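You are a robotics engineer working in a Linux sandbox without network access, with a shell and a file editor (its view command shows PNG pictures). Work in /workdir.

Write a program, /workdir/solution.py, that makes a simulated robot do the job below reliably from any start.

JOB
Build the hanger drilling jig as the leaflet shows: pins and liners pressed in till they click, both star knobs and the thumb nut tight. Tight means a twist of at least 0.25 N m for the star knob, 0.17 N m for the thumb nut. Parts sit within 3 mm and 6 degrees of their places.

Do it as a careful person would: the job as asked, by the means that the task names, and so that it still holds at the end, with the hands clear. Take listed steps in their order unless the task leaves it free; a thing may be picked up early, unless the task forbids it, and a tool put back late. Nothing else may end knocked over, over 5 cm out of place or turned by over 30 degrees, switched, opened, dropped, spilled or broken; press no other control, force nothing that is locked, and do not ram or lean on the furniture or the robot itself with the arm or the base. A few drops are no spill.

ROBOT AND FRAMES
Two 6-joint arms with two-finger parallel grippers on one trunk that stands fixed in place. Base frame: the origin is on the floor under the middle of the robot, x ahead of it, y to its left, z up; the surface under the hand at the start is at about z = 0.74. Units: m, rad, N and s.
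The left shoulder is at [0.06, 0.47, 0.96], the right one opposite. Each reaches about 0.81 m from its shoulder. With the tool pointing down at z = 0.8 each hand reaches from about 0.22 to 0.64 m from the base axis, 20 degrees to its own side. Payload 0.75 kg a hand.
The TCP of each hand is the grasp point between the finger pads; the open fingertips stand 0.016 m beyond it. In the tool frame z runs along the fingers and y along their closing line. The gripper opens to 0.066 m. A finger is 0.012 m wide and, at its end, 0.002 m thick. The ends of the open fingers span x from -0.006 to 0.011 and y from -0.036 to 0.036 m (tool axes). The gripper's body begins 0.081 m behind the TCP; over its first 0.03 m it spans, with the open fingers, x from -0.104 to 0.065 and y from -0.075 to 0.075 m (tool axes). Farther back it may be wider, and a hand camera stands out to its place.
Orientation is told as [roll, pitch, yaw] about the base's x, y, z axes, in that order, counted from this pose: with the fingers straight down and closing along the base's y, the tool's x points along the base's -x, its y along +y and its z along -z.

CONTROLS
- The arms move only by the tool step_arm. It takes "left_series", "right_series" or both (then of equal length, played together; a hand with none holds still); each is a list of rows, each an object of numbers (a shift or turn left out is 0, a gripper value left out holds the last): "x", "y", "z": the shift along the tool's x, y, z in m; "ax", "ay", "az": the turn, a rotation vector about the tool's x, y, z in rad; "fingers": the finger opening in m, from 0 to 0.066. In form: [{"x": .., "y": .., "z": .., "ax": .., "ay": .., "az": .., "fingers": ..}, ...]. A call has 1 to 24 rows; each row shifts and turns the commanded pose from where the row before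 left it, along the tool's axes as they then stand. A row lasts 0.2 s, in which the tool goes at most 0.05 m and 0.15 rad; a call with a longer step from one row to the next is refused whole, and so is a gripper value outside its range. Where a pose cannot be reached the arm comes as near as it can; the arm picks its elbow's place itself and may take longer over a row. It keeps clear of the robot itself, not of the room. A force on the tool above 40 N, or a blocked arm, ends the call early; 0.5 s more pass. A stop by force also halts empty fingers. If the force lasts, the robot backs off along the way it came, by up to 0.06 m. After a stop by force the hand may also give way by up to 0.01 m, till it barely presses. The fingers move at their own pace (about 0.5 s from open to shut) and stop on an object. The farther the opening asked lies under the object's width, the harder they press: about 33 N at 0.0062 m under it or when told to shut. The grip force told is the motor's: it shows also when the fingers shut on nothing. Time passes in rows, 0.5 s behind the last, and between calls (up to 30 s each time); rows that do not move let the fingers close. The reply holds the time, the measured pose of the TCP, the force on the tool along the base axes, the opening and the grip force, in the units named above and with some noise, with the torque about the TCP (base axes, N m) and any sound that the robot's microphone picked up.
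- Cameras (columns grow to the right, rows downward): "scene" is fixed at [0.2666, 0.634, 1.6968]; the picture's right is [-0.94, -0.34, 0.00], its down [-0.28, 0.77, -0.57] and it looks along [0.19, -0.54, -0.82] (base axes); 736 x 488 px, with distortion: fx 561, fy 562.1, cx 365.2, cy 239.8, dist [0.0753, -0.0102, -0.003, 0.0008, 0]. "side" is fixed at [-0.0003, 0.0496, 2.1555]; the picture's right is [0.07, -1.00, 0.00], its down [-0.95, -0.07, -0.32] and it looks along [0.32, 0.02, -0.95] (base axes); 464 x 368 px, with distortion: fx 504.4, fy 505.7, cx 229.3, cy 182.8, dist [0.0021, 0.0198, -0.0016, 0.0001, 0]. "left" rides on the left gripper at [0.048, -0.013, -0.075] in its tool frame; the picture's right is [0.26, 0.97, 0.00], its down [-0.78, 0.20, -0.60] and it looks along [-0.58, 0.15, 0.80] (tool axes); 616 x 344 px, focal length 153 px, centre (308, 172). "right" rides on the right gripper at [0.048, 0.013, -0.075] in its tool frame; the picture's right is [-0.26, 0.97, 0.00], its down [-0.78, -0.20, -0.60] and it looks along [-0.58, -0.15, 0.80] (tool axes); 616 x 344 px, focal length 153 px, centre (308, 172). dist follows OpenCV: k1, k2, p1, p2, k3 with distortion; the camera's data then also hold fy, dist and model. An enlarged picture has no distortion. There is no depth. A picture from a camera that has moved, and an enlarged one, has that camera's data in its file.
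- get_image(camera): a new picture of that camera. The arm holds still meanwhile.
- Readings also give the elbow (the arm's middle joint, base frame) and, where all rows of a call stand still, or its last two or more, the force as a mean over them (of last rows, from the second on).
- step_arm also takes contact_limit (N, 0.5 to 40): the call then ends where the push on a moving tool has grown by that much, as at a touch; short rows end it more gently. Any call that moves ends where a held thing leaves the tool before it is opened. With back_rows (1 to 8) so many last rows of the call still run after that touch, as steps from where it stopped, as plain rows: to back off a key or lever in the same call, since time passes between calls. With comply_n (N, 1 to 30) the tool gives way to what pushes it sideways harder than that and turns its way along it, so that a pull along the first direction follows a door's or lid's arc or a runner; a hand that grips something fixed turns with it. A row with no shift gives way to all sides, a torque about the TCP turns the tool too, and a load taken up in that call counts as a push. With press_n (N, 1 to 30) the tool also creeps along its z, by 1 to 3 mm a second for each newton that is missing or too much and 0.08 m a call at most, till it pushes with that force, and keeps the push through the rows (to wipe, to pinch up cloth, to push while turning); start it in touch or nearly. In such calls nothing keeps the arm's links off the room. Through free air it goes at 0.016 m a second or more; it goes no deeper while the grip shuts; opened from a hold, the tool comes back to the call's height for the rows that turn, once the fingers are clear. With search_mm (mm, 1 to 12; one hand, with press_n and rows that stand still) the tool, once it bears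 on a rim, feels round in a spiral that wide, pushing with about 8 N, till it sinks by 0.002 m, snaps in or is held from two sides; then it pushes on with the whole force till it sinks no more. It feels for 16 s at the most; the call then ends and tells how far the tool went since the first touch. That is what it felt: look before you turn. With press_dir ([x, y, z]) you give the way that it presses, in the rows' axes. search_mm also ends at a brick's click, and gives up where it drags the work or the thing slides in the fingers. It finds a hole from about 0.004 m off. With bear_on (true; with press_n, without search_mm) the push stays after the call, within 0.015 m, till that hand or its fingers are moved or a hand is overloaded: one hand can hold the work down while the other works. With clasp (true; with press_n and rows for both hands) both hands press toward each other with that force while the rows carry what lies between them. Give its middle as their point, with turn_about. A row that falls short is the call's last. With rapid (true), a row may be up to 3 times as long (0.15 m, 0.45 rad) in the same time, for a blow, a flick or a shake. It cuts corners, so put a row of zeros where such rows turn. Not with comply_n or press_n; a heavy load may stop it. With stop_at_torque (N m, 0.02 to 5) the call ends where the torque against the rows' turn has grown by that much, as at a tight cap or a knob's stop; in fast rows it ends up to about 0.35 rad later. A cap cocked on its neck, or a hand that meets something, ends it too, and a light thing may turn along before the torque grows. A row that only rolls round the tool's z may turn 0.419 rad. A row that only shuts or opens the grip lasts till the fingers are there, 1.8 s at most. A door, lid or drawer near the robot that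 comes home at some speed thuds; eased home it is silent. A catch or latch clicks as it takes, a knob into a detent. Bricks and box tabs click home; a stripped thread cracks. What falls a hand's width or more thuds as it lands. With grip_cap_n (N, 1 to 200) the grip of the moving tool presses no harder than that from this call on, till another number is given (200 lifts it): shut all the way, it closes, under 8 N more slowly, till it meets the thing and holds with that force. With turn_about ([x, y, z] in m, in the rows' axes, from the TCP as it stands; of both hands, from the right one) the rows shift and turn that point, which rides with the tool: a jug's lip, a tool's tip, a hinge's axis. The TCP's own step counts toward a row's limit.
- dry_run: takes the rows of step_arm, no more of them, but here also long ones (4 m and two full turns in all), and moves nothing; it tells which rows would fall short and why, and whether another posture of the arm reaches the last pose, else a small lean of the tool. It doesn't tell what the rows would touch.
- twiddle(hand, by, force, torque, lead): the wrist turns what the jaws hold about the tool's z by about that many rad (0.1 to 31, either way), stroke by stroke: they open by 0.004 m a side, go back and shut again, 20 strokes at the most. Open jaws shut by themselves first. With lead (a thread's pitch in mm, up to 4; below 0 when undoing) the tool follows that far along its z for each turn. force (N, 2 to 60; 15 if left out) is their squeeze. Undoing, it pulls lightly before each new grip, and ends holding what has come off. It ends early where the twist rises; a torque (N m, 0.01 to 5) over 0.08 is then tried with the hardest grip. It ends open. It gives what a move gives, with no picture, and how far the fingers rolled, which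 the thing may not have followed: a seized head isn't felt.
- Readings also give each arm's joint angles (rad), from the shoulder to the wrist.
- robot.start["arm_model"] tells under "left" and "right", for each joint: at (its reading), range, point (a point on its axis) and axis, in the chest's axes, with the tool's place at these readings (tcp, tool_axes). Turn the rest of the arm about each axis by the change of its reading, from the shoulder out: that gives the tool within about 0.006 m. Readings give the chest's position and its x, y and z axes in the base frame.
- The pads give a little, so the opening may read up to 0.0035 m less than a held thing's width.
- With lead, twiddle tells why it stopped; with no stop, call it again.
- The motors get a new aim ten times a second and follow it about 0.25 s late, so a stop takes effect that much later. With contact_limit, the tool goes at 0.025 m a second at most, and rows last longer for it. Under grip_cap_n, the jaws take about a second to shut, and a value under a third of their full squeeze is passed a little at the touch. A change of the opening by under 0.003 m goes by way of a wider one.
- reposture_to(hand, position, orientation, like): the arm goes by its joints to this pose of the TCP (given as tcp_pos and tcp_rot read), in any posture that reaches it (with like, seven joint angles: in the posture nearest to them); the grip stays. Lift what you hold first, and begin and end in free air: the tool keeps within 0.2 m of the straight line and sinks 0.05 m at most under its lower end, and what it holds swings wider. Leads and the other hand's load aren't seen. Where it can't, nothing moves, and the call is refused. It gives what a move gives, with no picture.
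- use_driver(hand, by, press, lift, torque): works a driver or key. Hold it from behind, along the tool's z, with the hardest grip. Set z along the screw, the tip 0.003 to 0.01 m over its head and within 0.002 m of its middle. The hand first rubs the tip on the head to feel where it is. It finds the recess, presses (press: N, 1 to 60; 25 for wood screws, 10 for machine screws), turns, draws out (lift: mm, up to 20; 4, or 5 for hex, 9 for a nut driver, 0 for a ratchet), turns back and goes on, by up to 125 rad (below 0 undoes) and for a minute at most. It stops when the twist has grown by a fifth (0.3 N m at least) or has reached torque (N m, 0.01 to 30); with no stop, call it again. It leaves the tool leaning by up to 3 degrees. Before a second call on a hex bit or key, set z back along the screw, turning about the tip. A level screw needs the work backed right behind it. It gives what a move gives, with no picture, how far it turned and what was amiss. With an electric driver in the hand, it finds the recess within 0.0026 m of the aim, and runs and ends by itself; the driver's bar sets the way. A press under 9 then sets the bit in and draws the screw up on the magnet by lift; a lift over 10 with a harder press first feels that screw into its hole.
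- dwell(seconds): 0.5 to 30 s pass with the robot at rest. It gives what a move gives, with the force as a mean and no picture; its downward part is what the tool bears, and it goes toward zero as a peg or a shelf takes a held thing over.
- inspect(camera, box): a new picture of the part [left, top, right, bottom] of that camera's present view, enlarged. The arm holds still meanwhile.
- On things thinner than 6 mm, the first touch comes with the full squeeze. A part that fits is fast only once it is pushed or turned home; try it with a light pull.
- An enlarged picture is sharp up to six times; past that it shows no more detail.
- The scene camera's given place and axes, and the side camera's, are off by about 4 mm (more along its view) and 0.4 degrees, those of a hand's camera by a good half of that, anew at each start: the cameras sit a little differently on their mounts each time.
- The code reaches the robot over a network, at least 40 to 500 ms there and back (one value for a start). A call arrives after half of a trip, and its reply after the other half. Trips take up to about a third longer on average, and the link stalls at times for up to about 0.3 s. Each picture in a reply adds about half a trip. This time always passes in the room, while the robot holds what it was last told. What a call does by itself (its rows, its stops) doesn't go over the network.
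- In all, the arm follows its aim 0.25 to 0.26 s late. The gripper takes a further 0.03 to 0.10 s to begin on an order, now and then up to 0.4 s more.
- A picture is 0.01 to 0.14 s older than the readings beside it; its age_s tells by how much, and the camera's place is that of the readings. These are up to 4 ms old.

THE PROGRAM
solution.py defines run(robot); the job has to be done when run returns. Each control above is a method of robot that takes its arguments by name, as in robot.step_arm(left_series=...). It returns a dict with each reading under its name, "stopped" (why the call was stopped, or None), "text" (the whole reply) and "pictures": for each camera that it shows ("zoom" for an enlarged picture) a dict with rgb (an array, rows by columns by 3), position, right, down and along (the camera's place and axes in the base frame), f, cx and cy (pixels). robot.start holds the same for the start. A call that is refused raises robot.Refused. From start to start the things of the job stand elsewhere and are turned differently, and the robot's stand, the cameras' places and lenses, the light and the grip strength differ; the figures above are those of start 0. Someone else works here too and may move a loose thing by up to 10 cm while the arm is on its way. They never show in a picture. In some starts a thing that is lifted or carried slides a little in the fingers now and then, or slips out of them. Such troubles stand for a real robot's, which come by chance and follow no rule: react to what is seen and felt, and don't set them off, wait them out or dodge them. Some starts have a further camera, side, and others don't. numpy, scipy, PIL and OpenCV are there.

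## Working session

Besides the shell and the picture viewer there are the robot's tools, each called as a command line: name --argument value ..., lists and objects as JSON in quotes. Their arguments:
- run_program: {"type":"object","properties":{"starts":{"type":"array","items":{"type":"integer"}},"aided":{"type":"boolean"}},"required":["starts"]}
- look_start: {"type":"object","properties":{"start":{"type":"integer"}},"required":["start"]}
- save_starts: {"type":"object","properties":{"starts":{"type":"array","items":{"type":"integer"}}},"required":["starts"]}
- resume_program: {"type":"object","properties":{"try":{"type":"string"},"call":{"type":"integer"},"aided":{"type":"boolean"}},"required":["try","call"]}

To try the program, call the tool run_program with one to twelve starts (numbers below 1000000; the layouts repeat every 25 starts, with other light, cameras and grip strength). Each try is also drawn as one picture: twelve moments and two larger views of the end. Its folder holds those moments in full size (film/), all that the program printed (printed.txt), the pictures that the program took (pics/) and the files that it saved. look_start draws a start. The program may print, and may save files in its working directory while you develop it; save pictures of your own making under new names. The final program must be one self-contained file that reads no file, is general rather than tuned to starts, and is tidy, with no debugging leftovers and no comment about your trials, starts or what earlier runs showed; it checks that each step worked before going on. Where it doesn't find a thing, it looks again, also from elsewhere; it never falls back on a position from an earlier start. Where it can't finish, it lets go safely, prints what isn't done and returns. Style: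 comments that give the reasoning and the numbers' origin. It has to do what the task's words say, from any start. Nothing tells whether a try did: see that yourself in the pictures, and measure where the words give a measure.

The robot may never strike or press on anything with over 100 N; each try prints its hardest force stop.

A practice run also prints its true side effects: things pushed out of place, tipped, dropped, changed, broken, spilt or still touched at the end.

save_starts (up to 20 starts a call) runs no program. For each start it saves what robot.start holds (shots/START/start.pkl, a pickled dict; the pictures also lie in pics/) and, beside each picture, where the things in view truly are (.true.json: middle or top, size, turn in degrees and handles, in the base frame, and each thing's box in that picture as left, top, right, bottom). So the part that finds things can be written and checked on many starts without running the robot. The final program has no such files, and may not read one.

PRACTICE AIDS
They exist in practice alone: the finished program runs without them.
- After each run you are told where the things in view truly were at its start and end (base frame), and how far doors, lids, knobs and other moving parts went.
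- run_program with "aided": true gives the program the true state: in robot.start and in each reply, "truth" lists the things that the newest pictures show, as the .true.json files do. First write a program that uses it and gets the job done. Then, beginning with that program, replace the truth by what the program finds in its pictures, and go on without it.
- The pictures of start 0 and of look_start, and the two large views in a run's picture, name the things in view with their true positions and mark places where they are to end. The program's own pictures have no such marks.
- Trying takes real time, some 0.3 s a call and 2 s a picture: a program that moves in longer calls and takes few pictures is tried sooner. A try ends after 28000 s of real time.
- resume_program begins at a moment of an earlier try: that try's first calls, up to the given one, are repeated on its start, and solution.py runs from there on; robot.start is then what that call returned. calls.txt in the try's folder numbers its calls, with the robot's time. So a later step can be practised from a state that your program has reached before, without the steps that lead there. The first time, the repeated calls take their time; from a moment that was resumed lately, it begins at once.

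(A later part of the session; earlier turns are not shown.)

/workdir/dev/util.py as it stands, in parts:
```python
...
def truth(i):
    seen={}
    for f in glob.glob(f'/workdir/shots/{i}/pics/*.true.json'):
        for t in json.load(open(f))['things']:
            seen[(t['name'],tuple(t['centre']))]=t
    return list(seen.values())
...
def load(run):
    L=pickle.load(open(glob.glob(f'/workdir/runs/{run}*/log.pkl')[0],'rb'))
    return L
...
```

```bash
cd /workdir && cat src/f_room.py src/g_setup.py src/h_plan.py
```

```text
# ---------------------------------------------------------------- keeping clear of things

def loft(sections, step):
    """Points on a body whose cross sections are the rectangles (x0, x1, y0, y1, z), in mm."""
    points = []
    for a, b in zip(sections, sections[1:]):
        for x0, x1, y0, y1, z in np.linspace(a, b, int(abs(a[4] - b[4]) / step) + 2):
            face = grid(np.linspace(x0, x1, int((x1 - x0) / step) + 2), np.linspace(y0, y1, int((y1 - y0) / step) + 2), [z])
            rim = np.ones(face.shape[:3], bool)
            rim[1:-1, 1:-1] = z == sections[0][4]
            points.append(face[rim])
    return np.unique(np.vstack(points), axis=0) * MM


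# The hand in the tool's frame, from the task's figures and from pictures: one fingertip, the rest
# of that finger, then the rail, the camera, the bracket opposite it and the wrist.
TIP = loft([(0, 10.5, 0, 2, 15.5), (-6, 13, 1.5, 8, 0), (-12, 18, 3, 14, -16)], 6)
FINGER = loft([(-14, 20, 3, 16, -22), (-27, 29, 6, 28, -52), (-27, 29, 6, 28, -70)], 14)
BODY = np.vstack([loft([(-25, 31, -76, 76, -78), (-25, 31, -76, 76, -110)], 17),
                  loft([(40, 58, -26, 26, -76), (40, 67, -26, 26, -90), (40, 60, -26, 26, -115)], 19),
                  loft([(-104, -98, -25, 25, -96), (-117, -50, -25, 25, -123)], 19),
                  loft([(-35, 35, -45, 45, -125), (-35, 35, -45, 45, -235)], 40)])
PAD = np.array([5, 0, 10]) * MM  # the middle of the patch with which a finger holds


def pair(points, opening):
    return np.vstack([(points + [0, opening / 2, 0]) * [1, side, 1] for side in BOTH])


class Relief:
    """How high things stand over the table, in cells of 2 mm."""
    CORNER, CELL, SIZE = np.array([0.1, -0.75]), 2 * MM, (425, 750)

    def __init__(self, heights=None):
        self.heights = np.full(self.SIZE, TABLE, np.float32) if heights is None else heights.copy()
        self.widened = {}

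    @classmethod
    def cells(cls, points):
        index = ((points[..., :2] - cls.CORNER) / cls.CELL).astype(int)
        return index[..., 0].clip(0, cls.SIZE[0] - 1), index[..., 1].clip(0, cls.SIZE[1] - 1)

    def add(self, points):
        np.maximum.at(self.heights, self.cells(points), points[:, 2])

    def headroom(self, points, berth):
        """The least height of the points over anything within berth (mm) of them."""
        if berth not in self.widened:
            disc = cv2.getStructuringElement(cv2.MORPH_ELLIPSE, (berth // 2 * 2 + 1,) * 2)
            self.widened[berth] = cv2.dilate(self.heights, disc)
        return (points[..., 2] - self.widened[berth][self.cells(points)]).min(-1)


def travel(arm, q, relief, load=np.zeros((0, 3))):
    """Goes to q by the joints, with a stop or two at which the shoulder is raised if things are in the way.

    load: points of the held part in the tool's frame. The way is kept low, so that a part that
    slips out does not fall far.
    """
    points = np.vstack([pair(np.vstack([TIP, FINGER]), arm.opening)[::2], BODY, load])
    start, share = arm.q, np.linspace(0, 1, 41)
    T = arm.hand_at(start + share[:, None] * (q - start))
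    room, height = relief.headroom(apply(T, points), 16), T[:, 2, 3]
    wanted = np.minimum(room[0] + 0.2 * share, room[-1] + 0.2 * (1 - share)).clip(None, 25 * MM) - 5 * MM
    # reposture_to takes another way, or none, if the tool would sink 0.05 m under its lower end.
    lift = np.maximum(wanted - room, height[[0, -1]].min() - 0.035 - height).clip(0, 0.15)
    lift = lift / norm(T[:, :2, 3] - shoulder(arm.side)[:2, 3], axis=1)
    stops, raised = (), 0
    if lift.any():
        ways = [(s,) for s in share[4:-1:4]] + [(a, b) for a in (0.02, 0.1, 0.25) for b in (0.75, 0.9, 0.98)]
        needs = [(lift[1:-1] / np.interp(share[1:-1], [0, *w, 1], [0] + [1] * len(w) + [0])).max() for w in ways]
        raised, stops = min(zip(needs, ways), key=lambda way: way[0] + 0.04 * len(way[1]))
    note('travel', arm=arm.name, start=start, q=q, stops=stops, raised=raised, room=room)  #DBG
    for s in stops:
        arm.swing(start + s * (q - start) - [0, raised, 0, 0, 0, 0])
    arm.swing(q)


# ---------------------------------------------------------------- finding the base and calibrating on it

class Stuck(Exception):
    """The job cannot go on."""


def within_reach(arm, T, span=0.575):
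    """T, drawn in towards the shoulder if the wrist would be farther off than span."""
    wrist = T[:3, 3] - HAND * T[:3, 2] - shoulder(arm.side)[:3, 3]
    inward = max(0, 1 - np.sqrt(max(span ** 2 - wrist[2] ** 2, 0)) / norm(wrist[:2]))
    return shift(*-inward * wrist[:2]) @ T


def bearing(arm, point):
    x, y, _ = point - shoulder(arm.side)[:3, 3]
    return np.arctan2(y, x)


def parked(arm):
    """Out to the side and back, off the table and out of the cameras' way."""
    return backward(arm.side, shift(0.22, 0.55 * arm.side, 1.04) @ leaning(0.45 * arm.side, 0))


def find_base(robot):
    size = np.array(robot.start['pictures']['scene']['rgb'].shape[1::-1])
    whole = enlarge(robot, 'scene', size, np.array([0 * size, size]))
    guesses = [shift(0.5, 0, TABLE) @ turn(Z, yaw * DEG) for yaw in (0, -5, 5)]
    fit = locate([whole], BASE.shape, guesses, spread(20, 20, 2, 0.3, 0.3, 3), 0.35, 5 * MM)
    say('base', mmdeg(gap(fit.T, np.eye(4))), fit.score)  #DBG
    return shift(*fit.T[:2, 3], TABLE) @ turn(Z, gap(fit.T, np.eye(4))[5])


# Each sight of the base: the yaw off the arm's bearing and the lean (degrees), and the distance (m).
# They differ widely so that every joint's error shows; the first ones keep well clear of everything.
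SIGHTS = [(0, 25, 0.24), (0, 40, 0.34), (45, 35, 0.22), (70, 10, 0.17), (0, 0, 0.17), (-70, 10, 0.17),
          (-45, 35, 0.2), (0, 45, 0.17)]


def calibrate(arm, base, relief):
    middle = apply(base, np.array([0, 0, 0.02]))
    guesses = [nudge(base, spread(0, 0, z, 0, 0, yaw)) for z in range(-40, 41, 20) for yaw in range(-8, 9, 4)]
    views = []
    for yaw, lean, distance in SIGHTS:
        T = pose(middle) @ leaning(bearing(arm, middle) + yaw * DEG, lean * DEG) @ shift(z=-distance)
        travel(arm, arm.joints(within_reach(arm, T)), relief)
        view = arm.look(middle, 0.14)
        rough = len(arm.sightings) < 3
        fit = locate([view], BASE.shape, guesses if rough else [base], spread(30, 30, 30, 6, 6, 6),
                     0.08 if rough else 0.02, 5 * MM, most=6 if rough else 3)
        say('sight', arm.name, mmdeg(gap(fit.T, base)), '%.2f' % fit.score, fit.count)  #DBG
        if fit.score > 0.5:
            arm.calibrate(view, base, Fit([view], BASE.shape, fit.T, spread(30, 30, 30, 6, 6, 6), reaches=(4,)))
        views.append(view)
    for view in views:
        view.T = arm.hand_at(view.q) @ arm.mount
    say('errors', arm.errors * 1e3, 'misfit', '%.2f' % arm.misfit.std())  #DBG
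    return views


# ---------------------------------------------------------------- choosing grasps

SLACK = 10 * MM  # how much wider than a part the jaws open round it
HOVER = 45 * MM
STROKE = 72 * DEG  # a fifth of a turn brings the star knob's next lobe to the pad


@functools.cache
def grasps(kind):
    """The tool's poses in the part's frame, with the width held and what each costs."""
    found = []
    for rank, (height, width, frames) in enumerate(kind.grips):
        hand = np.vstack([pair(np.vstack([TIP, FINGER]), (width + 5) * MM), BODY])
        for frame in frames:
            G = shift(z=height * MM) @ frame @ turn(Y, np.arange(-180, 180, 5) * DEG) @ DOWN @ shift(*-PAD)
            found += [(T, width * MM, rank) for T in G[kind.shape.depth(apply(G, hand)).max(1) < -0.5 * MM]]
    return tuple(map(np.array, zip(*found)))


def beyond(value, soft, hard):
    """A cost that begins at soft, grows to 4 at hard and is endless past it."""
    share = np.maximum((value - soft) / (hard - soft), 0)
    return np.where(share > 1, np.inf, 4 * share ** 2)


def posture_cost(arm, tools):
    """Keeps off the ends of the reach and of the joints, the robot's own body and the wrist's dead point."""
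    q = arm.joints(tools)
    bend = q[..., 2] + min(arm.errors[2], 0) - STRAIGHT
    return (beyond(bend, 0.65, 0.25) + beyond(q[..., 2], 2.3, 2.62) + beyond(np.abs(q[..., 4]), 0.45, 0.15)
            + beyond(q[..., 4], 0, -0.6) + 2 * (q[..., 4] < 0) + beyond(q[..., 4], 1.8, 2.1) + beyond(q[..., 1], 0.95, 1.15)
            + beyond(np.abs(q[..., 5]), 1.7, 2.85))


def hand_cost(arm, tools, widths, relief, rise, turning=0):
    """What it costs to have the open hand at each pose, to come down by rise and to turn about the part."""
    lean = np.arccos(-tools[:, 2, 2].clip(-1, 1))
    cost = (lean / (30 * DEG)) ** 2 + (tools[:, 2, 1] / 0.07) ** 2
    cost += np.maximum(posture_cost(arm, tools), posture_cost(arm, shift(z=rise) @ tools) - 1)
    for angle in (0, turning / 2, turning) if turning else (0,):
        ok = np.flatnonzero(np.isfinite(cost))
        T = tools[ok]
        if angle:
            pads = apply(T, PAD[None])[:, 0]
            T = turn(Z, -angle) @ T
            T[:, :3, 3] += pads - apply(T, PAD[None])[:, 0]
            cost[ok] += posture_cost(arm, T) / 2
        T = T.astype(np.float32)
        sideways = (T[:, None, :3, 1] * (widths[ok, None, None] + SLACK) / 2).astype(np.float32)
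        for points, berths, margin in ((TIP, (2, 6, 10), 0.7 * MM), (FINGER, (8, 14), 3 * MM), (BODY, (12, 20), 4 * MM)):
            if points is BODY:
                at = apply(T, np.float32(points))
            else:
                at = np.hstack([apply(T, np.float32(points * [1, s, 1])) + s * sideways for s in BOTH])
            for berth, price in zip(berths, (np.inf, 2, 0.7)):
                cost[ok[relief.headroom(at, berth) < margin]] += price
    return cost


def grasp_costs(arms, kind, poses, relief, rise=HOVER, turning=0):
    """For each pose of the part, arm and grasp: the least cost, and the tool's pose that has it."""
    G, widths, ranks = grasps(kind)
    costs, tools = np.full((len(poses), len(arms), len(G)), np.inf), np.zeros((len(poses), len(arms), len(G), 4, 4))
    ways = kind.twins[:, None] @ G
    # The jaws must be about level, and the fingers must point down by 15 degrees or more.
    up = np.einsum('pi,tgij->ptgj', poses[:, 2, :3], ways[..., :3, :3])
    p, t, g = np.nonzero((np.abs(up[..., 1]) < 0.14) & (up[..., 2] < -0.25))
    T = poses[p] @ ways[t, g]
    for a, arm in enumerate(arms):
        cost = hand_cost(arm, T, widths[g], relief, rise, turning) + ranks[g] * 0.7
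        order = np.argsort(-cost)
        costs[p[order], a, g[order]], tools[p[order], a, g[order]] = cost[order], T[order]
    return costs, tools


def free_poses(kind, rests, relief, spots):
    """Poses in which the part could be laid down on the table at these spots."""
    poses = []
    for k in rests:
        yaws = [0] if k == 0 and not kind.ways else np.arange(0, 360 / (kind.ways if k == 0 else 1), 15)
        poses += [shift(*spot) @ turn(Z, yaw * DEG) @ kind.rests[k] for spot in spots for yaw in yaws]
    poses = np.array(poses)
    outline = apply(poses, kind.shape.points[::len(kind.shape.points) // 150 + 1])
    outline[..., 2] = TABLE
    return poses[relief.headroom(outline, 12) > -MM]


class Move:
    """One carry: this arm takes the part at the tool's pose, and brings it to the target."""

    def __init__(self, cost, arm, tool, width, target, last):
        self.cost, self.arm, self.tool, self.width, self.target, self.last = cost, arm, tool, width, target, last


def plan(arms, part, goal, depth, relief, spots, handicap=(0, 0)):
    """The first move of the cheapest way to bring the part to the goal, or None.

    If no single grasp serves both ends, the part is laid down on the way, up to three times: to
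    hand it to the other arm, to turn it round or to stand it up.
    """
    kind = part.kind
    first, tools = grasp_costs(arms, kind, part.T[None], relief)
    first = first + np.array(handicap)[:, None]
    last = 2 * grasp_costs(arms, kind, goal[None], relief, depth + 8 * MM, STROKE * (kind in SCREWED))[0]
    total, targets = first + last, goal[None]
    if total.min() > 22 and np.isfinite(first.min() + last.min()):
        upright = np.abs(part.T[2, 2]) > 0.9 and any(twin[2, 2] * part.T[2, 2] > 0 for twin in kind.twins)
        stops = free_poses(kind, [0] if upright else range(len(kind.rests)), relief, spots)
        # Every further carry takes time and may go wrong: it counts 12.
        between = grasp_costs(arms, kind, stops, relief)[0] + 6
        rest = np.full(len(stops), np.inf)
        for _ in range(3):
            onward = np.minimum(last[0], (between + rest[:, None, None]).min(0, initial=np.inf))
            rest = (between + onward).min((1, 2))
        total, targets = np.vstack([total, first + between + rest[:, None, None]]), np.vstack([targets, stops])
    k, a, g = np.unravel_index(total.argmin(), total.shape)
    if np.isfinite(total[k, a, g]):
        return Move(total[k, a, g], arms[a], tools[0, a, g], grasps(kind)[1][g], targets[k], k == 0)
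```

```bash
cd /workdir && cat src/k_job.py dev/common.py dev/x2.py dev/fake.py dev/build.py dev/h.py dev/util.py
```

```text
# ---------------------------------------------------------------- the job

class Job:
    def __init__(self, robot):
        self.robot = robot
        self.arms = [Arm(robot, name) for name in ('left', 'right')]
        self.parts, self.fixed, self.out = [], Relief(), None

    def set_up(self):
        for arm in self.arms:
            arm.swing(parked(arm))
        self.base = find_base(self.robot)
        self.fixed.add(apply(self.base, BASE.skin))
        for arm in self.arms:
            self.use(arm)
            calibrate(arm, self.base, self.fixed)

    def relief(self, but=None):
        relief = Relief(self.fixed.heights)
        for part in self.parts:
            if part is not but:
                relief.add(apply(part.T, part.kind.skin))
        return relief

    def around(self, point, but=None, radius=0.2):
        """The shapes that may block the sight of something at the point."""
        return [(BASE.shape, self.base)] + [(p.kind.shape, p.T) for p in self.parts
                                            if p is not but and norm(p.middle - point) < radius]

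    def use(self, arm):
        """Only one arm is over the table at a time."""
        if self.out not in (None, arm):
            travel(self.out, parked(self.out), self.relief())
        self.out = arm

    def jig(self):
        return Group([(BASE.shape, np.eye(4))] + [(p.kind.shape, inv(self.base) @ p.T) for p in self.parts if p.place])

    def pick(self, part, move):
        arm, kind, relief = move.arm, part.kind, self.relief()
        self.use(arm)
        travel(arm, arm.joints(shift(z=HOVER) @ move.tool), relief)
        view = arm.look(part.middle, kind.radius + 12 * MM)
        fit = locate([view], kind.shape, [part.T], spread(5, 5, 1, 0.5, 0.5, 5), 12 * MM, 2 * MM, self.around(part.middle, part))
        say('pick', kind.name, arm.name, 'lean', round(np.arcsin(-move.tool[2, 0]) / DEG), 'q', arm.q, 'seen', mmdeg(gap(fit.T, part.T)), '%.2f' % fit.score)  #DBG
        note('pick', kind=kind.name, view=pack(view), T=fit.T, was=part.T)  #DBG
        tool, part.T = fit.T @ inv(part.T) @ move.tool, fit.T
        arm.glide(shift(z=3 * MM) @ tool, opening=move.width + SLACK)
        arm.settle(tool, 0.7 * MM)
        arm.grip(0)
        say('  gripped', round(arm.opening / MM, 1), arm.reply[arm.name + '_grip_force'], 'off', mmdeg(gap(arm.hand, tool)))  #DBG
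        held = inv(tool) @ part.T
        arm.glide(shift(z=HOVER) @ tool, pace=15 * MM)
        return held

    def inspect_held(self, arm, part, held):
        kind, hand = part.kind, arm.hand
        view = arm.look(apply(hand @ held, kind.middle), kind.radius + 4 * MM)
        hand = arm.hand_at(view.q)
        fit = locate([view], kind.shape, [hand @ held], spread(3, 3, 1.5, 2, 2, 5), 4 * MM, MM, axes=hand[:3, [0, 2, 1]])
        say('  held', mmdeg(gap(inv(hand) @ fit.T, held)), '%.2f' % fit.score, fit.count, 'opening', round(arm.opening / MM, 1))  #DBG
        note('held', kind=kind.name, view=pack(view), T=fit.T, was=hand @ held)  #DBG
        return inv(hand) @ fit.T

    def sight_jig(self, arm, point, others):
        """Shifts the arm's model by what it is off just here."""
        view = arm.look(point, 0.09)
        fit = Fit([view], self.jig(), self.base, spread(3, 3, 3, 0.4, 0.4, 0.4), others, (12, 6, 4))
        say('  jig', mmdeg(gap(fit.T @ inv(self.base) @ pose(point), pose(point))), '%.2f' % fit.score, fit.count)  #DBG
        note('jig', view=pack(view), T=fit.T)  #DBG
        if fit.score > 0.4:
            arm.bias = self.base @ inv(fit.T) @ arm.bias

    def best_tool(self, arm, part, held, target, rise, turning=0):
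        """Of the part's twin poses at the target, the one that suits the arm best."""
        kind = part.kind
        twins = kind.twins if kind.ways else np.vstack([turn(Z, a * DEG) @ kind.twins for a in (0, 5, 10)])
        poses = target @ twins
        widths = np.full(len(poses), arm.opening)
        cost = hand_cost(arm, poses @ inv(held), widths, self.relief(part), rise, turning)
        say('  place cost %.1f' % cost.min())  #DBG
        return poses[cost.argmin()]

    def bring(self, arm, part, held, target, height):
        load = apply(held, part.kind.skin[::len(part.kind.skin) // 300 + 1])
        travel(arm, arm.joints(shift(z=height) @ target @ inv(held)), self.relief(part), load)

    def line_up(self, arm, part, held, place):
        goal = self.base @ place.T
        goal = self.best_tool(arm, part, held, goal, place.depth + 8 * MM, STROKE * (part.kind in SCREWED))
        self.bring(arm, part, held, goal, place.depth + 14 * MM)
        held = self.inspect_held(arm, part, held)
        self.sight_jig(arm, goal[:3, 3], [(part.kind.shape, arm.hand @ held)])
        arm.settle(shift(z=place.depth + 3 * MM) @ goal @ inv(held), 0.4 * MM)
        say('  lined up', mmdeg(gap(arm.hand @ held, goal)))  #DBG
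        return goal, held
def aided_parts(job):
    things = {(t['name'], tuple(t['centre'])): t for t in job.robot.start['truth']}
    off = sum(a.errors[6:9] for a in job.arms) / 2 * [1, 1, 0]
    job.parts = [Part(NAMES[t['name']], shift(*off) @ true_pose(t)) for t in things.values()]
    job.fixed.add(apply(shift(y=-.23) @ job.base, RACK.skin))
    job.fixed.heights[int((job.base[0, 3] + .2 - .1) / .002):] = 1.0
    job.spots = grid(np.arange(.3, .48, .03), np.arange(-.2, .33, .035), [TABLE]).reshape(-1, 3)
def save(job, name, **extra):
    d = dict(base=job.base, heights=job.fixed.heights, spots=job.spots, out=job.out and job.out.name, extra=extra,
             arms=[{k: getattr(a, k) for k in ('errors', 'sightings', 'bias', 'command', 'seat')} for a in job.arms],
             parts=[(KINDS.index(p.kind), p.T, p.place and sum(STEPS, []).index(p.place)) for p in job.parts])
    pickle.dump(d, open(name + '.pkl', 'wb')); say('SAVED', name)
def restore(robot, path):
    d = pickle.load(open(path, 'rb'))
    job = Job.__new__(Job); job.robot = robot
    pics = robot.start['pictures']
    for n in ('left', 'right', 'scene'):
        if n not in pics: pics[n] = robot.get_image(camera=n)['pictures'][n]
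    Job.__init__(job, robot)
    for a, s in zip(job.arms, d['arms']): a.__dict__.update(s)
    job.base, job.fixed, job.spots = d['base'], Relief(d['heights']), d['spots']
    job.out = next((a for a in job.arms if a.name == d['out']), None)
    for k, T, pl in d['parts']:
        p = Part(KINDS[k], T); p.place = None if pl is None else sum(STEPS, [])[pl]; job.parts.append(p)
    return job, d['extra']
def nearest(job, place):
    return min((p for p in job.parts if p.kind is place.kind and not p.place), key=lambda p: norm(p.middle - (job.base @ place.T)[:3, 3]))
def show(arm, held, goal, tag=''):
    say('   ', tag, mmdeg(gap(arm.hand @ held, goal)), 'F', arm.force, 'M', arm.torque * 10, 'w %.1f' % (arm.opening / MM))
def jacobian(arm):
    T = forward(arm.side, arm.q)
    return np.array([gap(forward(arm.side, arm.q + e * 1e-6), T) / 1e-6 for e in np.eye(6)]).T
def run(robot):
    job = Job(robot)
    try:
        job.set_up(); aided_parts(job); save(job, 's0')
        place = STEPS[0][1]; part = min((p for p in job.parts if p.kind is PIN), key=lambda p: -p.T[1, 3])
        move = plan(job.arms, part, job.base @ place.T, place.depth, job.relief(part), job.spots); arm = move.arm
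        held = job.pick(part, move)
        held = job.inspect_held(arm, part, held)
        goal, held = job.line_up(arm, part, held, place)
        save(job, 's1', goal=goal, held=held)
        for z in (11, 8, 5, 2, -1, -4):
            arm.swing(arm.joints(shift(z=z * MM) @ goal @ inv(held), arm.q)); show(arm, held, goal, z)
        held = job.inspect_held(arm, part, held)
        K = np.array([40, 130, 100, 20, 35, 12.])
        q = arm.joints(goal @ inv(held), arm.q); base = arm.aim(q, arm.joints(shift(z=.01) @ goal @ inv(held), arm.q))
        for F in (4, 8, 12, 16, 20, 25, 0):
            aim = base + jacobian(arm).T @ [0, 0, -F, 0, 0, 0] / K
            arm.play(arm.rows([aim, aim, aim])); show(arm, held, goal, 'F%d' % F)
            note('push', aim=aim, q=arm.q, force=arm.force, torque=arm.torque, J=jacobian(arm))
        held = job.inspect_held(arm, part, held)
        arm.grip(.026); arm.glide(shift(z=.04) @ arm.hand)
        view = arm.look(goal[:3, 3] + [0, 0, .02], .035); fit = Fit([view], PIN.shape, goal, spread(2, 2, 4, 2, 2, 2), [(BASE.shape, job.base)], (16, 8, 4))
        say('end', mmdeg(gap(fit.T, goal)), fit.score); note('end', view=pack(view), T=fit.T, kind=PIN.name)
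    finally:
        dump()
NAMES = {'stop pin': PIN, 'thick washer': WASHER, 'brass liner': LINER, 'drill bushing': BUSHING, 'thumb nut': NUT,
         'star knob': KNOB, 'keeper bar': KEEPER, 'riser block': RISER, 'backing strip': STRIP, 'guide plate': PLATE}
def true_pose(t, yaw=None):
    k = NAMES[t['name']]
    yaw = t['yaw'] + 90 * (k.ways == 2) if yaw is None else yaw
    return pose(t['centre']) @ turn(Z, yaw * DEG) @ turn(Y, t['tilt'] * DEG) @ shift(*-k.middle)
import sys,glob,re
def text(extra=(),debug=True,upto='z'):
    s=''.join(open(f).read() for f in sorted(glob.glob('/workdir/src/[a-y]_*.py')) if f.split('/')[-1][0]<=upto)
    s+=''.join('\n'+open(f).read() for f in extra)
    if not debug:
        s=re.sub(r'(?ms)^[ ]*#DBG\{\n.*?^[ ]*#DBG\}\n','',s)
        s=''.join(l for l in s.splitlines(True) if '#DBG' not in l)
    return s
if __name__=='__main__':
    a=sys.argv[1:]
    s=text([x for x in a if x!='final'],'final' not in a)
    compile(s,'solution.py','exec'); open('/workdir/solution.py','w').write(s); print(len(s.splitlines()),'lines')
import sys; sys.path.insert(0,'/workdir/dev')
from util import truth,start,load,pic,sheet,ortho
import build,glob,os,json
exec(compile(build.text(),'SRC','exec'))
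np.set_printoptions(precision=2,suppress=True,linewidth=200)
def draw(view,shape,T,others=(),img=None,col=(255,0,255),k=1):
    img=cv2.resize(view.rgb,None,fx=k,fy=k,interpolation=cv2.INTER_CUBIC) if img is None else img
    for u,v in (view.outline(shape,T,others)[1]+.5)*k-.5:
        img[int(round(v)),int(round(u))]=col
        if k>1: img[int(round(v))+1,int(round(u))]=col; img[int(round(v)),int(round(u))+1]=col
    return img
def mmdeg(g): return np.r_[g[:3]/MM,g[3:]/DEG]
import json,glob,pickle,numpy as np,cv2
from PIL import Image
def truth(i):
    seen={}
    for f in glob.glob(f'/workdir/shots/{i}/pics/*.true.json'):
        for t in json.load(open(f))['things']:
            seen[(t['name'],tuple(t['centre']))]=t
    return list(seen.values())
def start(i): return pickle.load(open(f'/workdir/shots/{i}/start.pkl','rb'))
def project(p,X):
    R=np.array([p['right'],p['down'],p['along']]); c=(np.asarray(X)-np.array(p['position']))@R.T
    x=c[...,0]/c[...,2]; y=c[...,1]/c[...,2]
    if 'dist' in p:
        k1,k2,p1,p2,k3=p['dist']; r2=x*x+y*y; g=1+k1*r2+k2*r2*r2+k3*r2**3
        x,y=x*g+2*p1*x*y+p2*(r2+2*x*x), y*g+p1*(r2+2*y*y)+2*p2*x*y
    return np.stack([p['f']*x+p['cx'],p.get('fy',p['f'])*y+p['cy']],-1)
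def ortho(p,z=0.75,x0=0.15,x1=0.85,y0=-0.55,y1=0.55,res=0.002):
    xs=np.arange(x1,x0,-res); ys=np.arange(y1,y0,-res)
    X=np.stack(np.broadcast_arrays(xs[:,None],ys[None,:],z),-1)
    uv=project(p,X).astype(np.float32)
    return cv2.remap(p['rgb'],uv[...,0],uv[...,1],cv2.INTER_LINEAR)
def load(run):
    L=pickle.load(open(glob.glob(f'/workdir/runs/{run}*/log.pkl')[0],'rb'))
    return L
def pic(e): return list(e['pictures'].values())[0]
def sheet(ims,cols,name,scale=1):
    h=max(i.shape[0] for i in ims); w=max(i.shape[1] for i in ims)
    rows=(len(ims)+cols-1)//cols
    W=np.zeros((rows*h,cols*w,3),np.uint8)
    for k,i in enumerate(ims): W[(k//cols)*h:(k//cols)*h+i.shape[0],(k%cols)*w:(k%cols)*w+i.shape[1]]=i
    if scale!=1: W=cv2.resize(W,None,fx=scale,fy=scale,interpolation=cv2.INTER_AREA if scale<1 else cv2.INTER_CUBIC)
    Image.fromarray(W).save('/workdir/pics/'+name+'.png')
def ray(p,uv):
    return np.array(p['along'])+np.array(p['right'])*(uv[0]-p['cx'])/p['f']+np.array(p['down'])*(uv[1]-p['cy'])/p['f']
def back(p,uv,z):
    d=ray(p,uv); o=np.array(p['position']); return o+d*(z-o[2])/d[2]
def tri(p1,u1,p2,u2):
    A=np.zeros((3,3)); b=np.zeros(3)
    for p,u in((p1,u1),(p2,u2)):
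        d=ray(p,u); d/=np.linalg.norm(d); M=np.eye(3)-np.outer(d,d); A+=M; b+=M@np.array(p['position'])
    return np.linalg.solve(A,b)
```

View /workdir/start0/pics/000_scene.png

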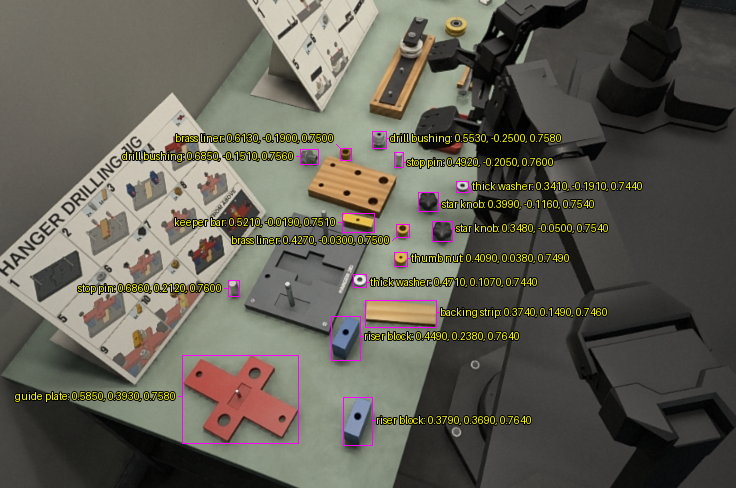

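```bash
cd /workdir && cat runs/016_start2/printed.txt; cat runs/016_start2/calls.txt | cut -c1-160 | tail -60; ls runs/016_start2 pics; nproc; free -g
```

```text
   4.8 base [526.7  58.8 743.2  -0.3  -0.   -0.1] 0.7489120077684632
   8.6 sight left [ 5.3  2.6  5.7  0.9 -3.7 -3.5] 0.81 1623
  12.1 sight left [ 1.1  0.1  4.4  0.3 -0.1  0.2] 0.82 1685
  15.8 sight left [ 0.4 -0.   1.4 -0.4 -0.2 -0.1] 0.83 1561
  18.6 sight left [-1.2  0.6 -0.1 -0.1  0.2  0. ] 0.81 1398
  21.0 sight left [-1.1  0.4  0.2 -0.   0.1 -0. ] 0.78 1442
  23.3 sight left [-0.6 -0.9 -0.1 -0.1 -0.1  0. ] 0.79 1545
  25.2 sight left [-0.1 -0.1  0.3  0.2  0.1  0.1] 0.79 1480
  27.6 sight left [-0.3  1.9 -1.2  0.2  0.   0.1] 0.79 1517
  27.6 errors [-5.7 -4.6  2.9 35.5 40.3 51.5 16.3 -7.7 -1.9  2.4 -0.5  0.7  1.  -0.7 -3.4  2.3 -3.2 -0.3  5.1  5.5  0.6] misfit 0.59
  33.1 sight right [ 0.9 -1.6 -5.8 -4.3 -2.5  3. ] 0.83 1654
  36.3 sight right [-1.2 -1.6 -1.1 -0.1 -0.1 -0.1] 0.84 1620
  39.9 sight right [-1.1 -0.2  0.3 -0.  -0.   0.2] 0.83 1602
  42.7 sight right [ 0.1  0.3 -0.1 -0.1  0.2  0.1] 0.84 1252
  44.9 sight right [-0.1  0.2  0.4  0.   0.1  0.1] 0.83 1409
  47.1 sight right [-0.8  0.   0.4 -0.   0.1  0. ] 0.82 1355
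  48.9 sight right [ 0.2  0.8 -0.5  0.2 -0.2  0.2] 0.83 1592
  51.4 sight right [ 0.6  0.1 -0.3  0.1 -0.1 -0.1] 0.81 1600
  51.4 errors [-23.3   0.6  -2.9  70.7 -23.3  24.7  -0.1 -12.9   0.3   2.1   0.7  -2.8   1.4  -0.5   1.    1.8   0.6   0.3  -1.3  -0.7   2. ] misfit 0.57
  51.4 SAVED s0
  56.5 pick stop pin left lean 20 q [ 0.7  0.4  1.8  0.4  0.6 -1. ] seen [-0.2 -1.7 -1.4 -0.3 -0.1  0. ] 0.65
  64.2   gripped 14.6 33.1 off [ 0.3  1.  -0.5 -0.1  0.1  0.3]
  65.6   held [-1.3  0.1 -0.8  0.4 -0.3 -0.1] 0.61 103 opening 14.6
  65.6   place cost 0.6
  68.5   held [ 0.4 -0.1 -0.4  0.1  0.  -0. ] 0.59 113 opening 14.6
  68.5   jig [ 0.1 -0.1  0.1  0.1  0.   0.1] 0.82 399
  73.9   lined up [-0.4  0.9 13.7  0.3  0.2  0.1]
  73.9 SAVED s1
  74.7     11 [ 0.  -0.2  9.9  0.1  0.   0.1] F [ 1.3 -1.1  3.7] M [0.8 1.4 0. ] w 14.6
  75.5     8 [ 0.  -0.5  8.2 -0.  -0.1  0.1] F [-1.1  0.6  5.5] M [0.7 1.3 0.6] w 14.6
  76.3     5 [ 0.3 -0.4  7.1 -0.  -0.1  0.1] F [-1.9  0.2  7.1] M [1.3 2.5 0.6] w 14.6
  77.1     2 [ 0.2 -0.3  4.9 -0.  -0.1  0.1] F [-2.4  1.2  7.2] M [1.8 3.1 0.3] w 14.6
  77.9     -1 [ 0.6 -0.5  4.3 -0.1 -0.2  0. ] F [-3.3  1.3  9.6] M [1.4 3.1 0.5] w 14.6
  78.7     -4 [ 1.9 -1.5  3.7 -0.3 -0.5  0.1] F [-1.2  1.  10.9] M [ 2.   4.  -0.3] w 14.6
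  78.7   held [ 1.   0.1 -2.  -1.  -0.3  0.4] 0.45 116 opening 14.6
  80.1     F4 [ 0.4 -0.7  3.8 -0.5 -0.4  0. ] F [-7.7  5.2 14.3] M [-0.6 -1.1  0.9] w 14.6
  81.3    >> None ['heard: snap']
  81.3     F8 [-1.4  0.3 -0.8 -0.2  0.2  0.1] F [ 4.9 -3.  18.7] M [-0.1 -0.7  0.8] w 14.6
  82.5     F12 [-1.8  0.5 -1.8 -0.1  0.3  0.1] F [ 7.4 -4.2 26.7] M [ 5.4 11.2  0. ] w 14.6
  83.8     F16 [-1.8  0.4 -2.1 -0.1  0.3  0.1] F [14.2 -9.1 32.8] M [ 6.8 17.9 -1.2] w 14.6
  85.1     F20 [-2.   0.2 -2.4 -0.1  0.3  0.1] F [ 2.4 -0.7 39.2] M [ 9.2 20.5 -1.1] w 14.6
  85.9    >> stopped in row 1 (left hand): the force on the tool passed its limit at 46 N (the readings are from after the stop); the commanded pose is now the measured one []
  85.9     F25 [-2.4  1.1 -1.1 -0.   0.2  0.2] F [-13.3   9.2  -0.7] M [ 0.9 -0.7  1.3] w 14.6
  87.9     F0 [-2.2  0.9 -1.3 -0.1  0.3  0.2] F [-3.4  3.3  5.8] M [ 3.5  6.  -0.6] w 14.6
  87.9   held [-2.2  0.4  2.7  0.8  3.  -0.3] 0.52 106 opening 14.6
  90.5 end [-0.9  0.5 -2.9  0.9  3.6  0. ] 0.512994540626256
  90.5 real seconds 144
19 27.7 s inspect
20 30.8 s reposture_to
21 33.1 s reposture_to
22 33.2 s inspect
23 36.3 s reposture_to
24 36.4 s inspect
25 39.9 s reposture_to
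26 40.0 s inspect
27 42.7 s reposture_to
28 42.8 s inspect
29 44.9 s reposture_to
30 45.0 s inspect
31 47.1 s reposture_to
32 47.2 s inspect
33 48.9 s reposture_to
34 49.0 s inspect
35 51.4 s reposture_to
36 51.4 s inspect
37 54.3 s reposture_to
38 56.5 s reposture_to
39 56.6 s inspect
40 58.4 s step_arm
41 59.1 s reposture_to
42 60.0 s reposture_to
43 60.8 s reposture_to
44 61.6 s reposture_to
45 62.4 s reposture_to
46 63.2 s reposture_to
47 64.2 s step_arm
48 65.6 s step_arm
49 65.7 s inspect
50 67.4 s reposture_to
51 68.5 s reposture_to
52 68.6 s inspect
53 68.8 s inspect
54 69.7 s reposture_to
55 70.5 s reposture_to
56 71.4 s reposture_to
57 72.2 s reposture_to
58 73.0 s reposture_to
59 73.9 s reposture_to
60 74.7 s reposture_to
61 75.5 s reposture_to
62 76.3 s reposture_to
63 77.1 s reposture_to
64 77.9 s reposture_to
65 78.7 s reposture_to
66 78.8 s inspect
67 80.1 s step_arm
68 81.3 s step_arm
69 82.5 s step_arm
70 83.8 s step_arm
71 85.1 s step_arm
72 85.9 s step_arm
73 86.7 s reposture_to
74 87.9 s step_arm
75 88.0 s inspect
76 89.1 s step_arm
77 90.5 s step_arm
78 90.6 s inspect
pics:
close.png
close2.png
leaf.png
leaf2.png
ov0.png
ov1.png
ov2.png
ov3.png
reach.png

runs/016_start2:
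calls.txt
film
film.png
log.pkl
pics
printed.txt
s0.pkl
s1.pkl
solution.py
2
               total        used        free      shared  buff/cache   available
Mem:               3           0           3           0           0           3
Swap:              0           0           0
```

View /workdir/pics/leaf2.png

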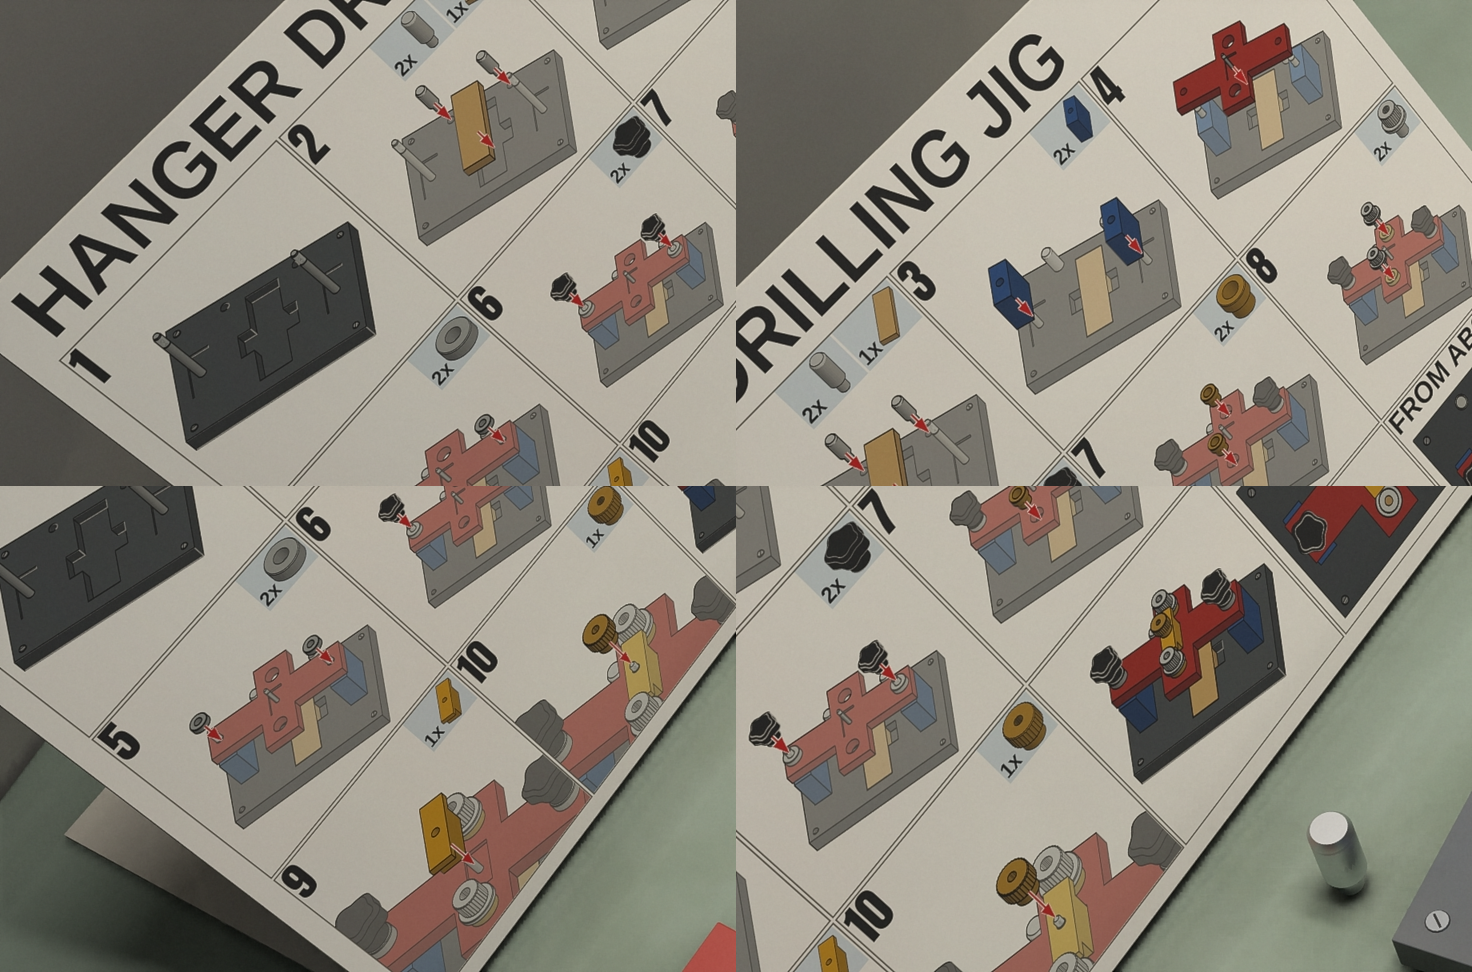

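```bash
cd /workdir && python3 - <<'E'
import sys; sys.path.insert(0,'dev')
from util import *
for t in truth(2): print(t)
import json
print(json.load(open('shots/2/pics/'+[f for f in __import__('os').listdir('shots/2/pics') if 'scene' in f and 'true' in f][0])).keys())
E
ls shots/2/pics; ls runs/016_start2/pics | head -50
```

```text
{'name': 'backing strip', 'centre': [0.324, 0.209, 0.746], 'size': [0.04, 0.13, 0.012], 'yaw': 70.0, 'tilt': 0, 'foot_top_z': [0.74, 0.752], 'box': [309, 70, 366, 136]}
{'name': 'guide plate', 'centre': [0.532, 0.259, 0.758], 'size': [0.2, 0.14, 0.036], 'yaw': -15.0, 'tilt': 0, 'foot_top_z': [0.74, 0.776], 'box': [296, 154, 352, 211]}
{'name': 'riser block', 'centre': [0.297, 0.369, 0.764], 'size': [0.026, 0.06, 0.049], 'yaw': -29.0, 'tilt': 0, 'foot_top_z': [0.74, 0.789], 'box': [393, 102, 428, 137]}
{'name': 'thick washer', 'centre': [0.324, -0.042, 0.744], 'size': [0.025, 0.024, 0.008], 'yaw': 168.0, 'tilt': 0, 'foot_top_z': [0.74, 0.748], 'box': [197, 51, 214, 68]}
{'name': 'drill bushing', 'centre': [0.336, 0.109, 0.758], 'size': [0.032, 0.03, 0.037], 'yaw': 138.0, 'tilt': 0, 'foot_top_z': [0.74, 0.777], 'box': [278, 87, 295, 106]}
{'name': 'riser block', 'centre': [0.32, 0.285, 0.764], 'size': [0.026, 0.06, 0.049], 'yaw': -82.0, 'tilt': 0, 'foot_top_z': [0.74, 0.789], 'box': [356, 100, 388, 136]}
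{'name': 'thick washer', 'centre': [0.317, -0.207, 0.744], 'size': [0.025, 0.024, 0.008], 'yaw': -135.0, 'tilt': 0, 'foot_top_z': [0.74, 0.748], 'box': [76, 1, 102, 25]}
{'name': 'drill bushing', 'centre': [0.331, -0.272, 0.758], 'size': [0.032, 0.03, 0.037], 'yaw': 37.0, 'tilt': 0, 'foot_top_z': [0.74, 0.777], 'box': [0, 0, 49, 18]}
{'name': 'keeper bar', 'centre': [0.398, -0.076, 0.751], 'size': [0.02, 0.064, 0.021], 'yaw': -11.0, 'tilt': 0, 'foot_top_z': [0.74, 0.761], 'box': [164, 84, 204, 112]}
{'name': 'stop pin', 'centre': [0.382, 0.136, 0.76], 'size': [0.016, 0.016, 0.04], 'yaw': 83.0, 'tilt': 0, 'foot_top_z': [0.74, 0.78], 'box': [290, 119, 298, 130]}
{'name': 'star knob', 'centre': [0.514, -0.273, 0.754], 'size': [0.041, 0.039, 0.028], 'yaw': -38.0, 'tilt': 0, 'foot_top_z': [0.74, 0.768]}
{'name': 'brass liner', 'centre': [0.4, -0.178, 0.75], 'size': [0.026, 0.025, 0.02], 'yaw': -135.0, 'tilt': 0, 'foot_top_z': [0.74, 0.759], 'box': [110, 71, 136, 88]}
{'name': 'stop pin', 'centre': [0.483, -0.071, 0.76], 'size': [0.016, 0.016, 0.04], 'yaw': 0.0, 'tilt': 0, 'foot_top_z': [0.74, 0.78]}
{'name': 'star knob', 'centre': [0.317, 0.017, 0.754], 'size': [0.041, 0.039, 0.028], 'yaw': 98.0, 'tilt': 0, 'foot_top_z': [0.74, 0.768], 'box': [225, 52, 251, 81]}
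{'name': 'brass liner', 'centre': [0.371, 0.005, 0.75], 'size': [0.026, 0.025, 0.02], 'yaw': -107.0, 'tilt': 0, 'foot_top_z': [0.74, 0.759], 'box': [222, 90, 238, 105]}
{'name': 'thumb nut', 'centre': [0.324, -0.131, 0.749], 'size': [0.025, 0.024, 0.018], 'yaw': 83.0, 'tilt': 0, 'foot_top_z': [0.74, 0.758], 'box': [131, 27, 156, 48]}
dict_keys(['time_s', 'things'])
000_left.json
000_left.png
000_left.true.json
000_right.json
000_right.png
000_right.true.json
000_scene.json
000_scene.png
000_scene.true.json
000_side.json
000_side.png
000_side.true.json
000_left.json
000_left.png
000_right.json
000_right.png
000_scene.json
000_scene.png
000_side.json
000_side.png
003_zoom.json
003_zoom.png
006_zoom.json
006_zoom.png
008_zoom.json
008_zoom.png
011_zoom.json
011_zoom.png
013_zoom.json
013_zoom.png
016_zoom.json
016_zoom.png
018_zoom.json
018_zoom.png
020_zoom.json
020_zoom.png
023_zoom.json
023_zoom.png
027_zoom.json
027_zoom.png
029_zoom.json
029_zoom.png
032_zoom.json
032_zoom.png
034_zoom.json
034_zoom.png
036_zoom.json
036_zoom.png
039_zoom.json
039_zoom.png
041_zoom.json
041_zoom.png
044_zoom.json
044_zoom.png
048_zoom.json
048_zoom.png
059_zoom.json
059_zoom.png
063_zoom.json
063_zoom.png
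064_zoom.json
064_zoom.png
```

```bash
cd /workdir && python3 - <<'E'
import sys; sys.path.insert(0,'dev')
from h import *
np.set_printoptions(precision=1)
L=load('016')
for e in L:
    if e['tag']=='swing' and e['t']>20:
        print('%5.1f'%e['t'],e['arm'][0],'move',np.clip((e['want']-e['was'])*1e3,-99,99),'aim-want',(e['aim']-e['want'])*1e3,'got-want',(e['got']-e['want'])*1e3)
E
```

```text
 21.0 l move [-99.  -13.7   1.8  99.   55.1 -99. ] aim-want [ -3.5 -37.   -1.    4.    2.   -6. ] got-want [ 1.3  0.8  1.2  2.2  4.3 -1.6]
 23.3 l move [-99.    5.9   4.8  99.  -58.4 -99. ] aim-want [-3.5 -6.8 -1.   4.  -4.  -6. ] got-want [ 0.6  3.8  8.6 -1.8  0.3  0.6]
 25.2 l move [-99.  -99.   99.   99.  -99.  -98.6] aim-want [ -3.5 -32.8  -1.    4.   -4.   -6. ] got-want [-1.8  5.2 -7.4 -9.1  4.4  0.7]
 27.6 l move [ 99. -99.  99.  99. -99.  99.] aim-want [  3.5 -24.3  -1.    4.   -4.    6. ] got-want [-2.6  2.9 -1.9 -1.3  6.4  5.4]
 30.8 l move [-99.  -99.   76.3 -99.   99.   99. ] aim-want [ -3.5 -13.1  -1.   -2.    2.    6. ] got-want [ 4.5 -5.   3.3 -2.9 -5.3  3.5]
 33.1 r move [ 99.   99.  -99.   -0.1 -99.   13.7] aim-want [  3.5  -6.5 -21.    0.9  -4.    6. ] got-want [ 3.8  5.3 -6.6  3.8  6.7 -0.4]
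 36.3 r move [ 41.2 -99.   99.  -88.7 -99.    1.6] aim-want [  3.5 -26.   -1.   -2.   -4.    2.4] got-want [-0.5  1.8 -1.4 -4.1  2.7  4.1]
 39.9 r move [-99.  99. -99.  99.  99. -99.] aim-want [ -3.5  -7.2 -21.    4.    2.   -6. ] got-want [ 0.4  4.7 -6.  -5.1  4.9  3.3]
 42.7 r move [ 99.  -33.1  -8.1 -99.   99.  -99. ] aim-want [  3.5 -38.8 -21.   -2.    2.   -6. ] got-want [ 6.   1.9 -4.9  3.2  1.6 -2.4]
 44.9 r move [ 81.5  -3.3 -10.  -99.   63.8  99. ] aim-want [  3.5 -38.7 -21.   -2.    2.    6. ] got-want [ -2.5  -7.3 -12.   -0.4   7.2  -0.1]
 47.1 r move [ 88.5  24.3  -1.8 -99.  -52.6  99. ] aim-want [  3.5  -7.1 -21.   -2.   -4.    6. ] got-want [-0.5  6.6 -9.9  2.5  3.1 -2. ]
 48.9 r move [ 99.   69.  -11.1 -99.  -99.  -99. ] aim-want [  3.5  -7.3 -21.   -2.   -4.   -6. ] got-want [ 6.1 -1.7  3.6 10.1 -4.2  0.9]
 51.4 r move [-99. -99.  99.  99. -99. -99.] aim-want [ -3.5 -31.6  -1.    4.   -4.   -6. ] got-want [ 0.4  3.3 -1.8 -4.9  4.1 11.1]
 54.3 r move [-99.  -99.   99.   99.   99.  -82.1] aim-want [ -3.5 -13.1  -1.    4.    2.   -6. ] got-want [ 7.5 -6.6 -0.7 -2.9 -1.7  4.5]
 56.5 l move [ 99.  99. -99.  99. -99. -99.] aim-want [  3.5  -4.9 -21.    4.   -4.   -6. ] got-want [ 1.2  1.4 -3.1  2.5  0.1 -2.6]
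 59.1 l move [  0.4   6.2   1.8   7.4  -8.5 -12.8] aim-want [ 2.9 -4.9 -1.   4.  -4.  -6. ] got-want [-0.4  2.  -0.4 -6.5 -0.6  6.2]
 60.0 l move [ 0.4 -2.   0.4  6.5  0.6 -6.2] aim-want [  3.2 -28.5  -7.   10.5  -0.1 -12.2] got-want [-0.6  2.  -0.5  3.1  6.4 -5.2]
 60.8 l move [ 0.6 -2.   0.5 -3.1 -6.4  5.2] aim-want [  4.5 -30.5  -4.6  -2.   -4.    6. ] got-want [  1.3   0.8  -1.7 -14.   -2.6  18.7]
 61.6 l move [ -1.3  -0.8   1.7  14.    2.6 -18.7] aim-want [ -3.5 -28.4   1.6   4.    2.   -6. ] got-want [ 1.7 -0.7  1.8 -1.7 -0.5 -2.4]
 62.4 l move [-1.7  0.7 -1.8  1.7  0.5  2.4] aim-want [ -5.2  -8.5 -21.    5.2   0.1   3.7] got-want [ 2.3 -0.  -5.4 -6.4  0.9 14. ]
 63.2 l move [ -2.3   0.    5.4   6.4  -0.9 -14. ] aim-want [ -7.5 -16.4  -1.   12.   -2.4  -6. ] got-want [-0.7 -0.6  3.4 10.  -9.7 -4.5]
 67.4 l move [-84.6  99.  -99.  -99.   99.   99. ] aim-want [ -3.5  -6.7 -21.   -2.    2.    6. ] got-want [-1.4  2.6  0.6  3.1  0.9 -0.3]
 68.5 l move [-34.8  99.  -99.  -99.   91.5  99. ] aim-want [ -3.5  -7.2 -21.   -2.    2.    6. ] got-want [-2.7  1.5  4.8 -0.6 -0.8  0.6]
 69.7 l move [  3.8  18.4  -5.3  -3.7 -18.3   3.4] aim-want [  3.5  -7.2 -21.   -2.   -4.    5.1] got-want [-3.2 -0.6 -3.   0.7 -7.2  2.2]
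 70.5 l move [ 3.2  0.6  3.  -0.7  7.2 -2.2] aim-want [  6.7 -13.5  -1.   -0.7   2.   -3.4] got-want [-0.   1.5 -1.8  1.3  5.3 -2.6]
 71.4 l move [ 0.  -1.5  1.8 -1.3 -5.3  2.6] aim-want [  3.3 -39.3   0.8  -2.8  -4.    3.9] got-want [-0.4  1.5  1.3 -1.7  3.9 -2.9]
 72.2 l move [ 0.4 -1.5 -1.3  1.7 -3.9  2.9] aim-want [  6.1 -40.8 -21.    3.6  -7.9   7.3] got-want [  0.2  -1.9   2.6   2.  -13.6  -0.8]
 73.0 l move [-0.2  1.9 -2.6 -2.  13.6  0.8] aim-want [ -1.4  -7.2 -23.6  -2.    2.    4.8] got-want [ 0.9 -0.1 -0.1  0.8 -5.3  5.8]
 73.9 l move [-0.9  0.1  0.1 -0.8  5.3 -5.8] aim-want [ -4.4 -22.1  -9.8  -0.9   7.3  -6. ] got-want [ 0.3  2.8 -4.2 -3.8  7.3  2.7]
 74.7 l move [ -0.3   2.6   5.8   3.7 -14.3  -2.6] aim-want [-2.3 -7.2 -1.   4.  -4.  -3.9] got-want [ 0.8  3.5 -3.3 -1.8  1.   3.3]
 75.5 l move [-0.8  1.2  4.6  1.8 -6.9 -3.2] aim-want [-3.5 -7.2 -1.   3.6 -4.  -4.9] got-want [ 1.1  0.4 -1.2 -1.5 -0.1  2.8]
 76.3 l move [-1.1  4.4  2.2  1.4 -5.7 -2.7] aim-want [-3.5 -7.2 -1.   3.2 -4.  -4. ] got-want [ 0.6 -3.2 -0.5 -1.2  1.8  2.2]
 77.1 l move [-0.6  8.   1.5  1.2 -7.6 -2.2] aim-want [-3.5 -7.2 -1.   2.8 -4.  -3.3] got-want [ 0.6 -3.7 -2.5 -1.4  5.3  2.4]
 77.9 l move [ -0.6   8.6   3.3   1.4 -11.   -2.3] aim-want [-3.5 -7.2 -1.   3.1 -4.  -3.5] got-want [ 0.2 -8.5 -0.6 -0.6  5.2  0.8]
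 78.7 l move [ -0.2  13.5   1.3   0.5 -10.8  -0.7] aim-want [-1.3 -7.2 -1.   1.8 -4.  -1.1] got-want [  0.7 -10.2  -4.8  -1.8   6.    2.3]
 86.7 l move [0. 0. 0. 0. 0. 0.] aim-want [  0.  -23.3 -11.    1.   -1.    0. ] got-want [-0.1  0.4 -0.8  0.1  0.4 -0.1]
```

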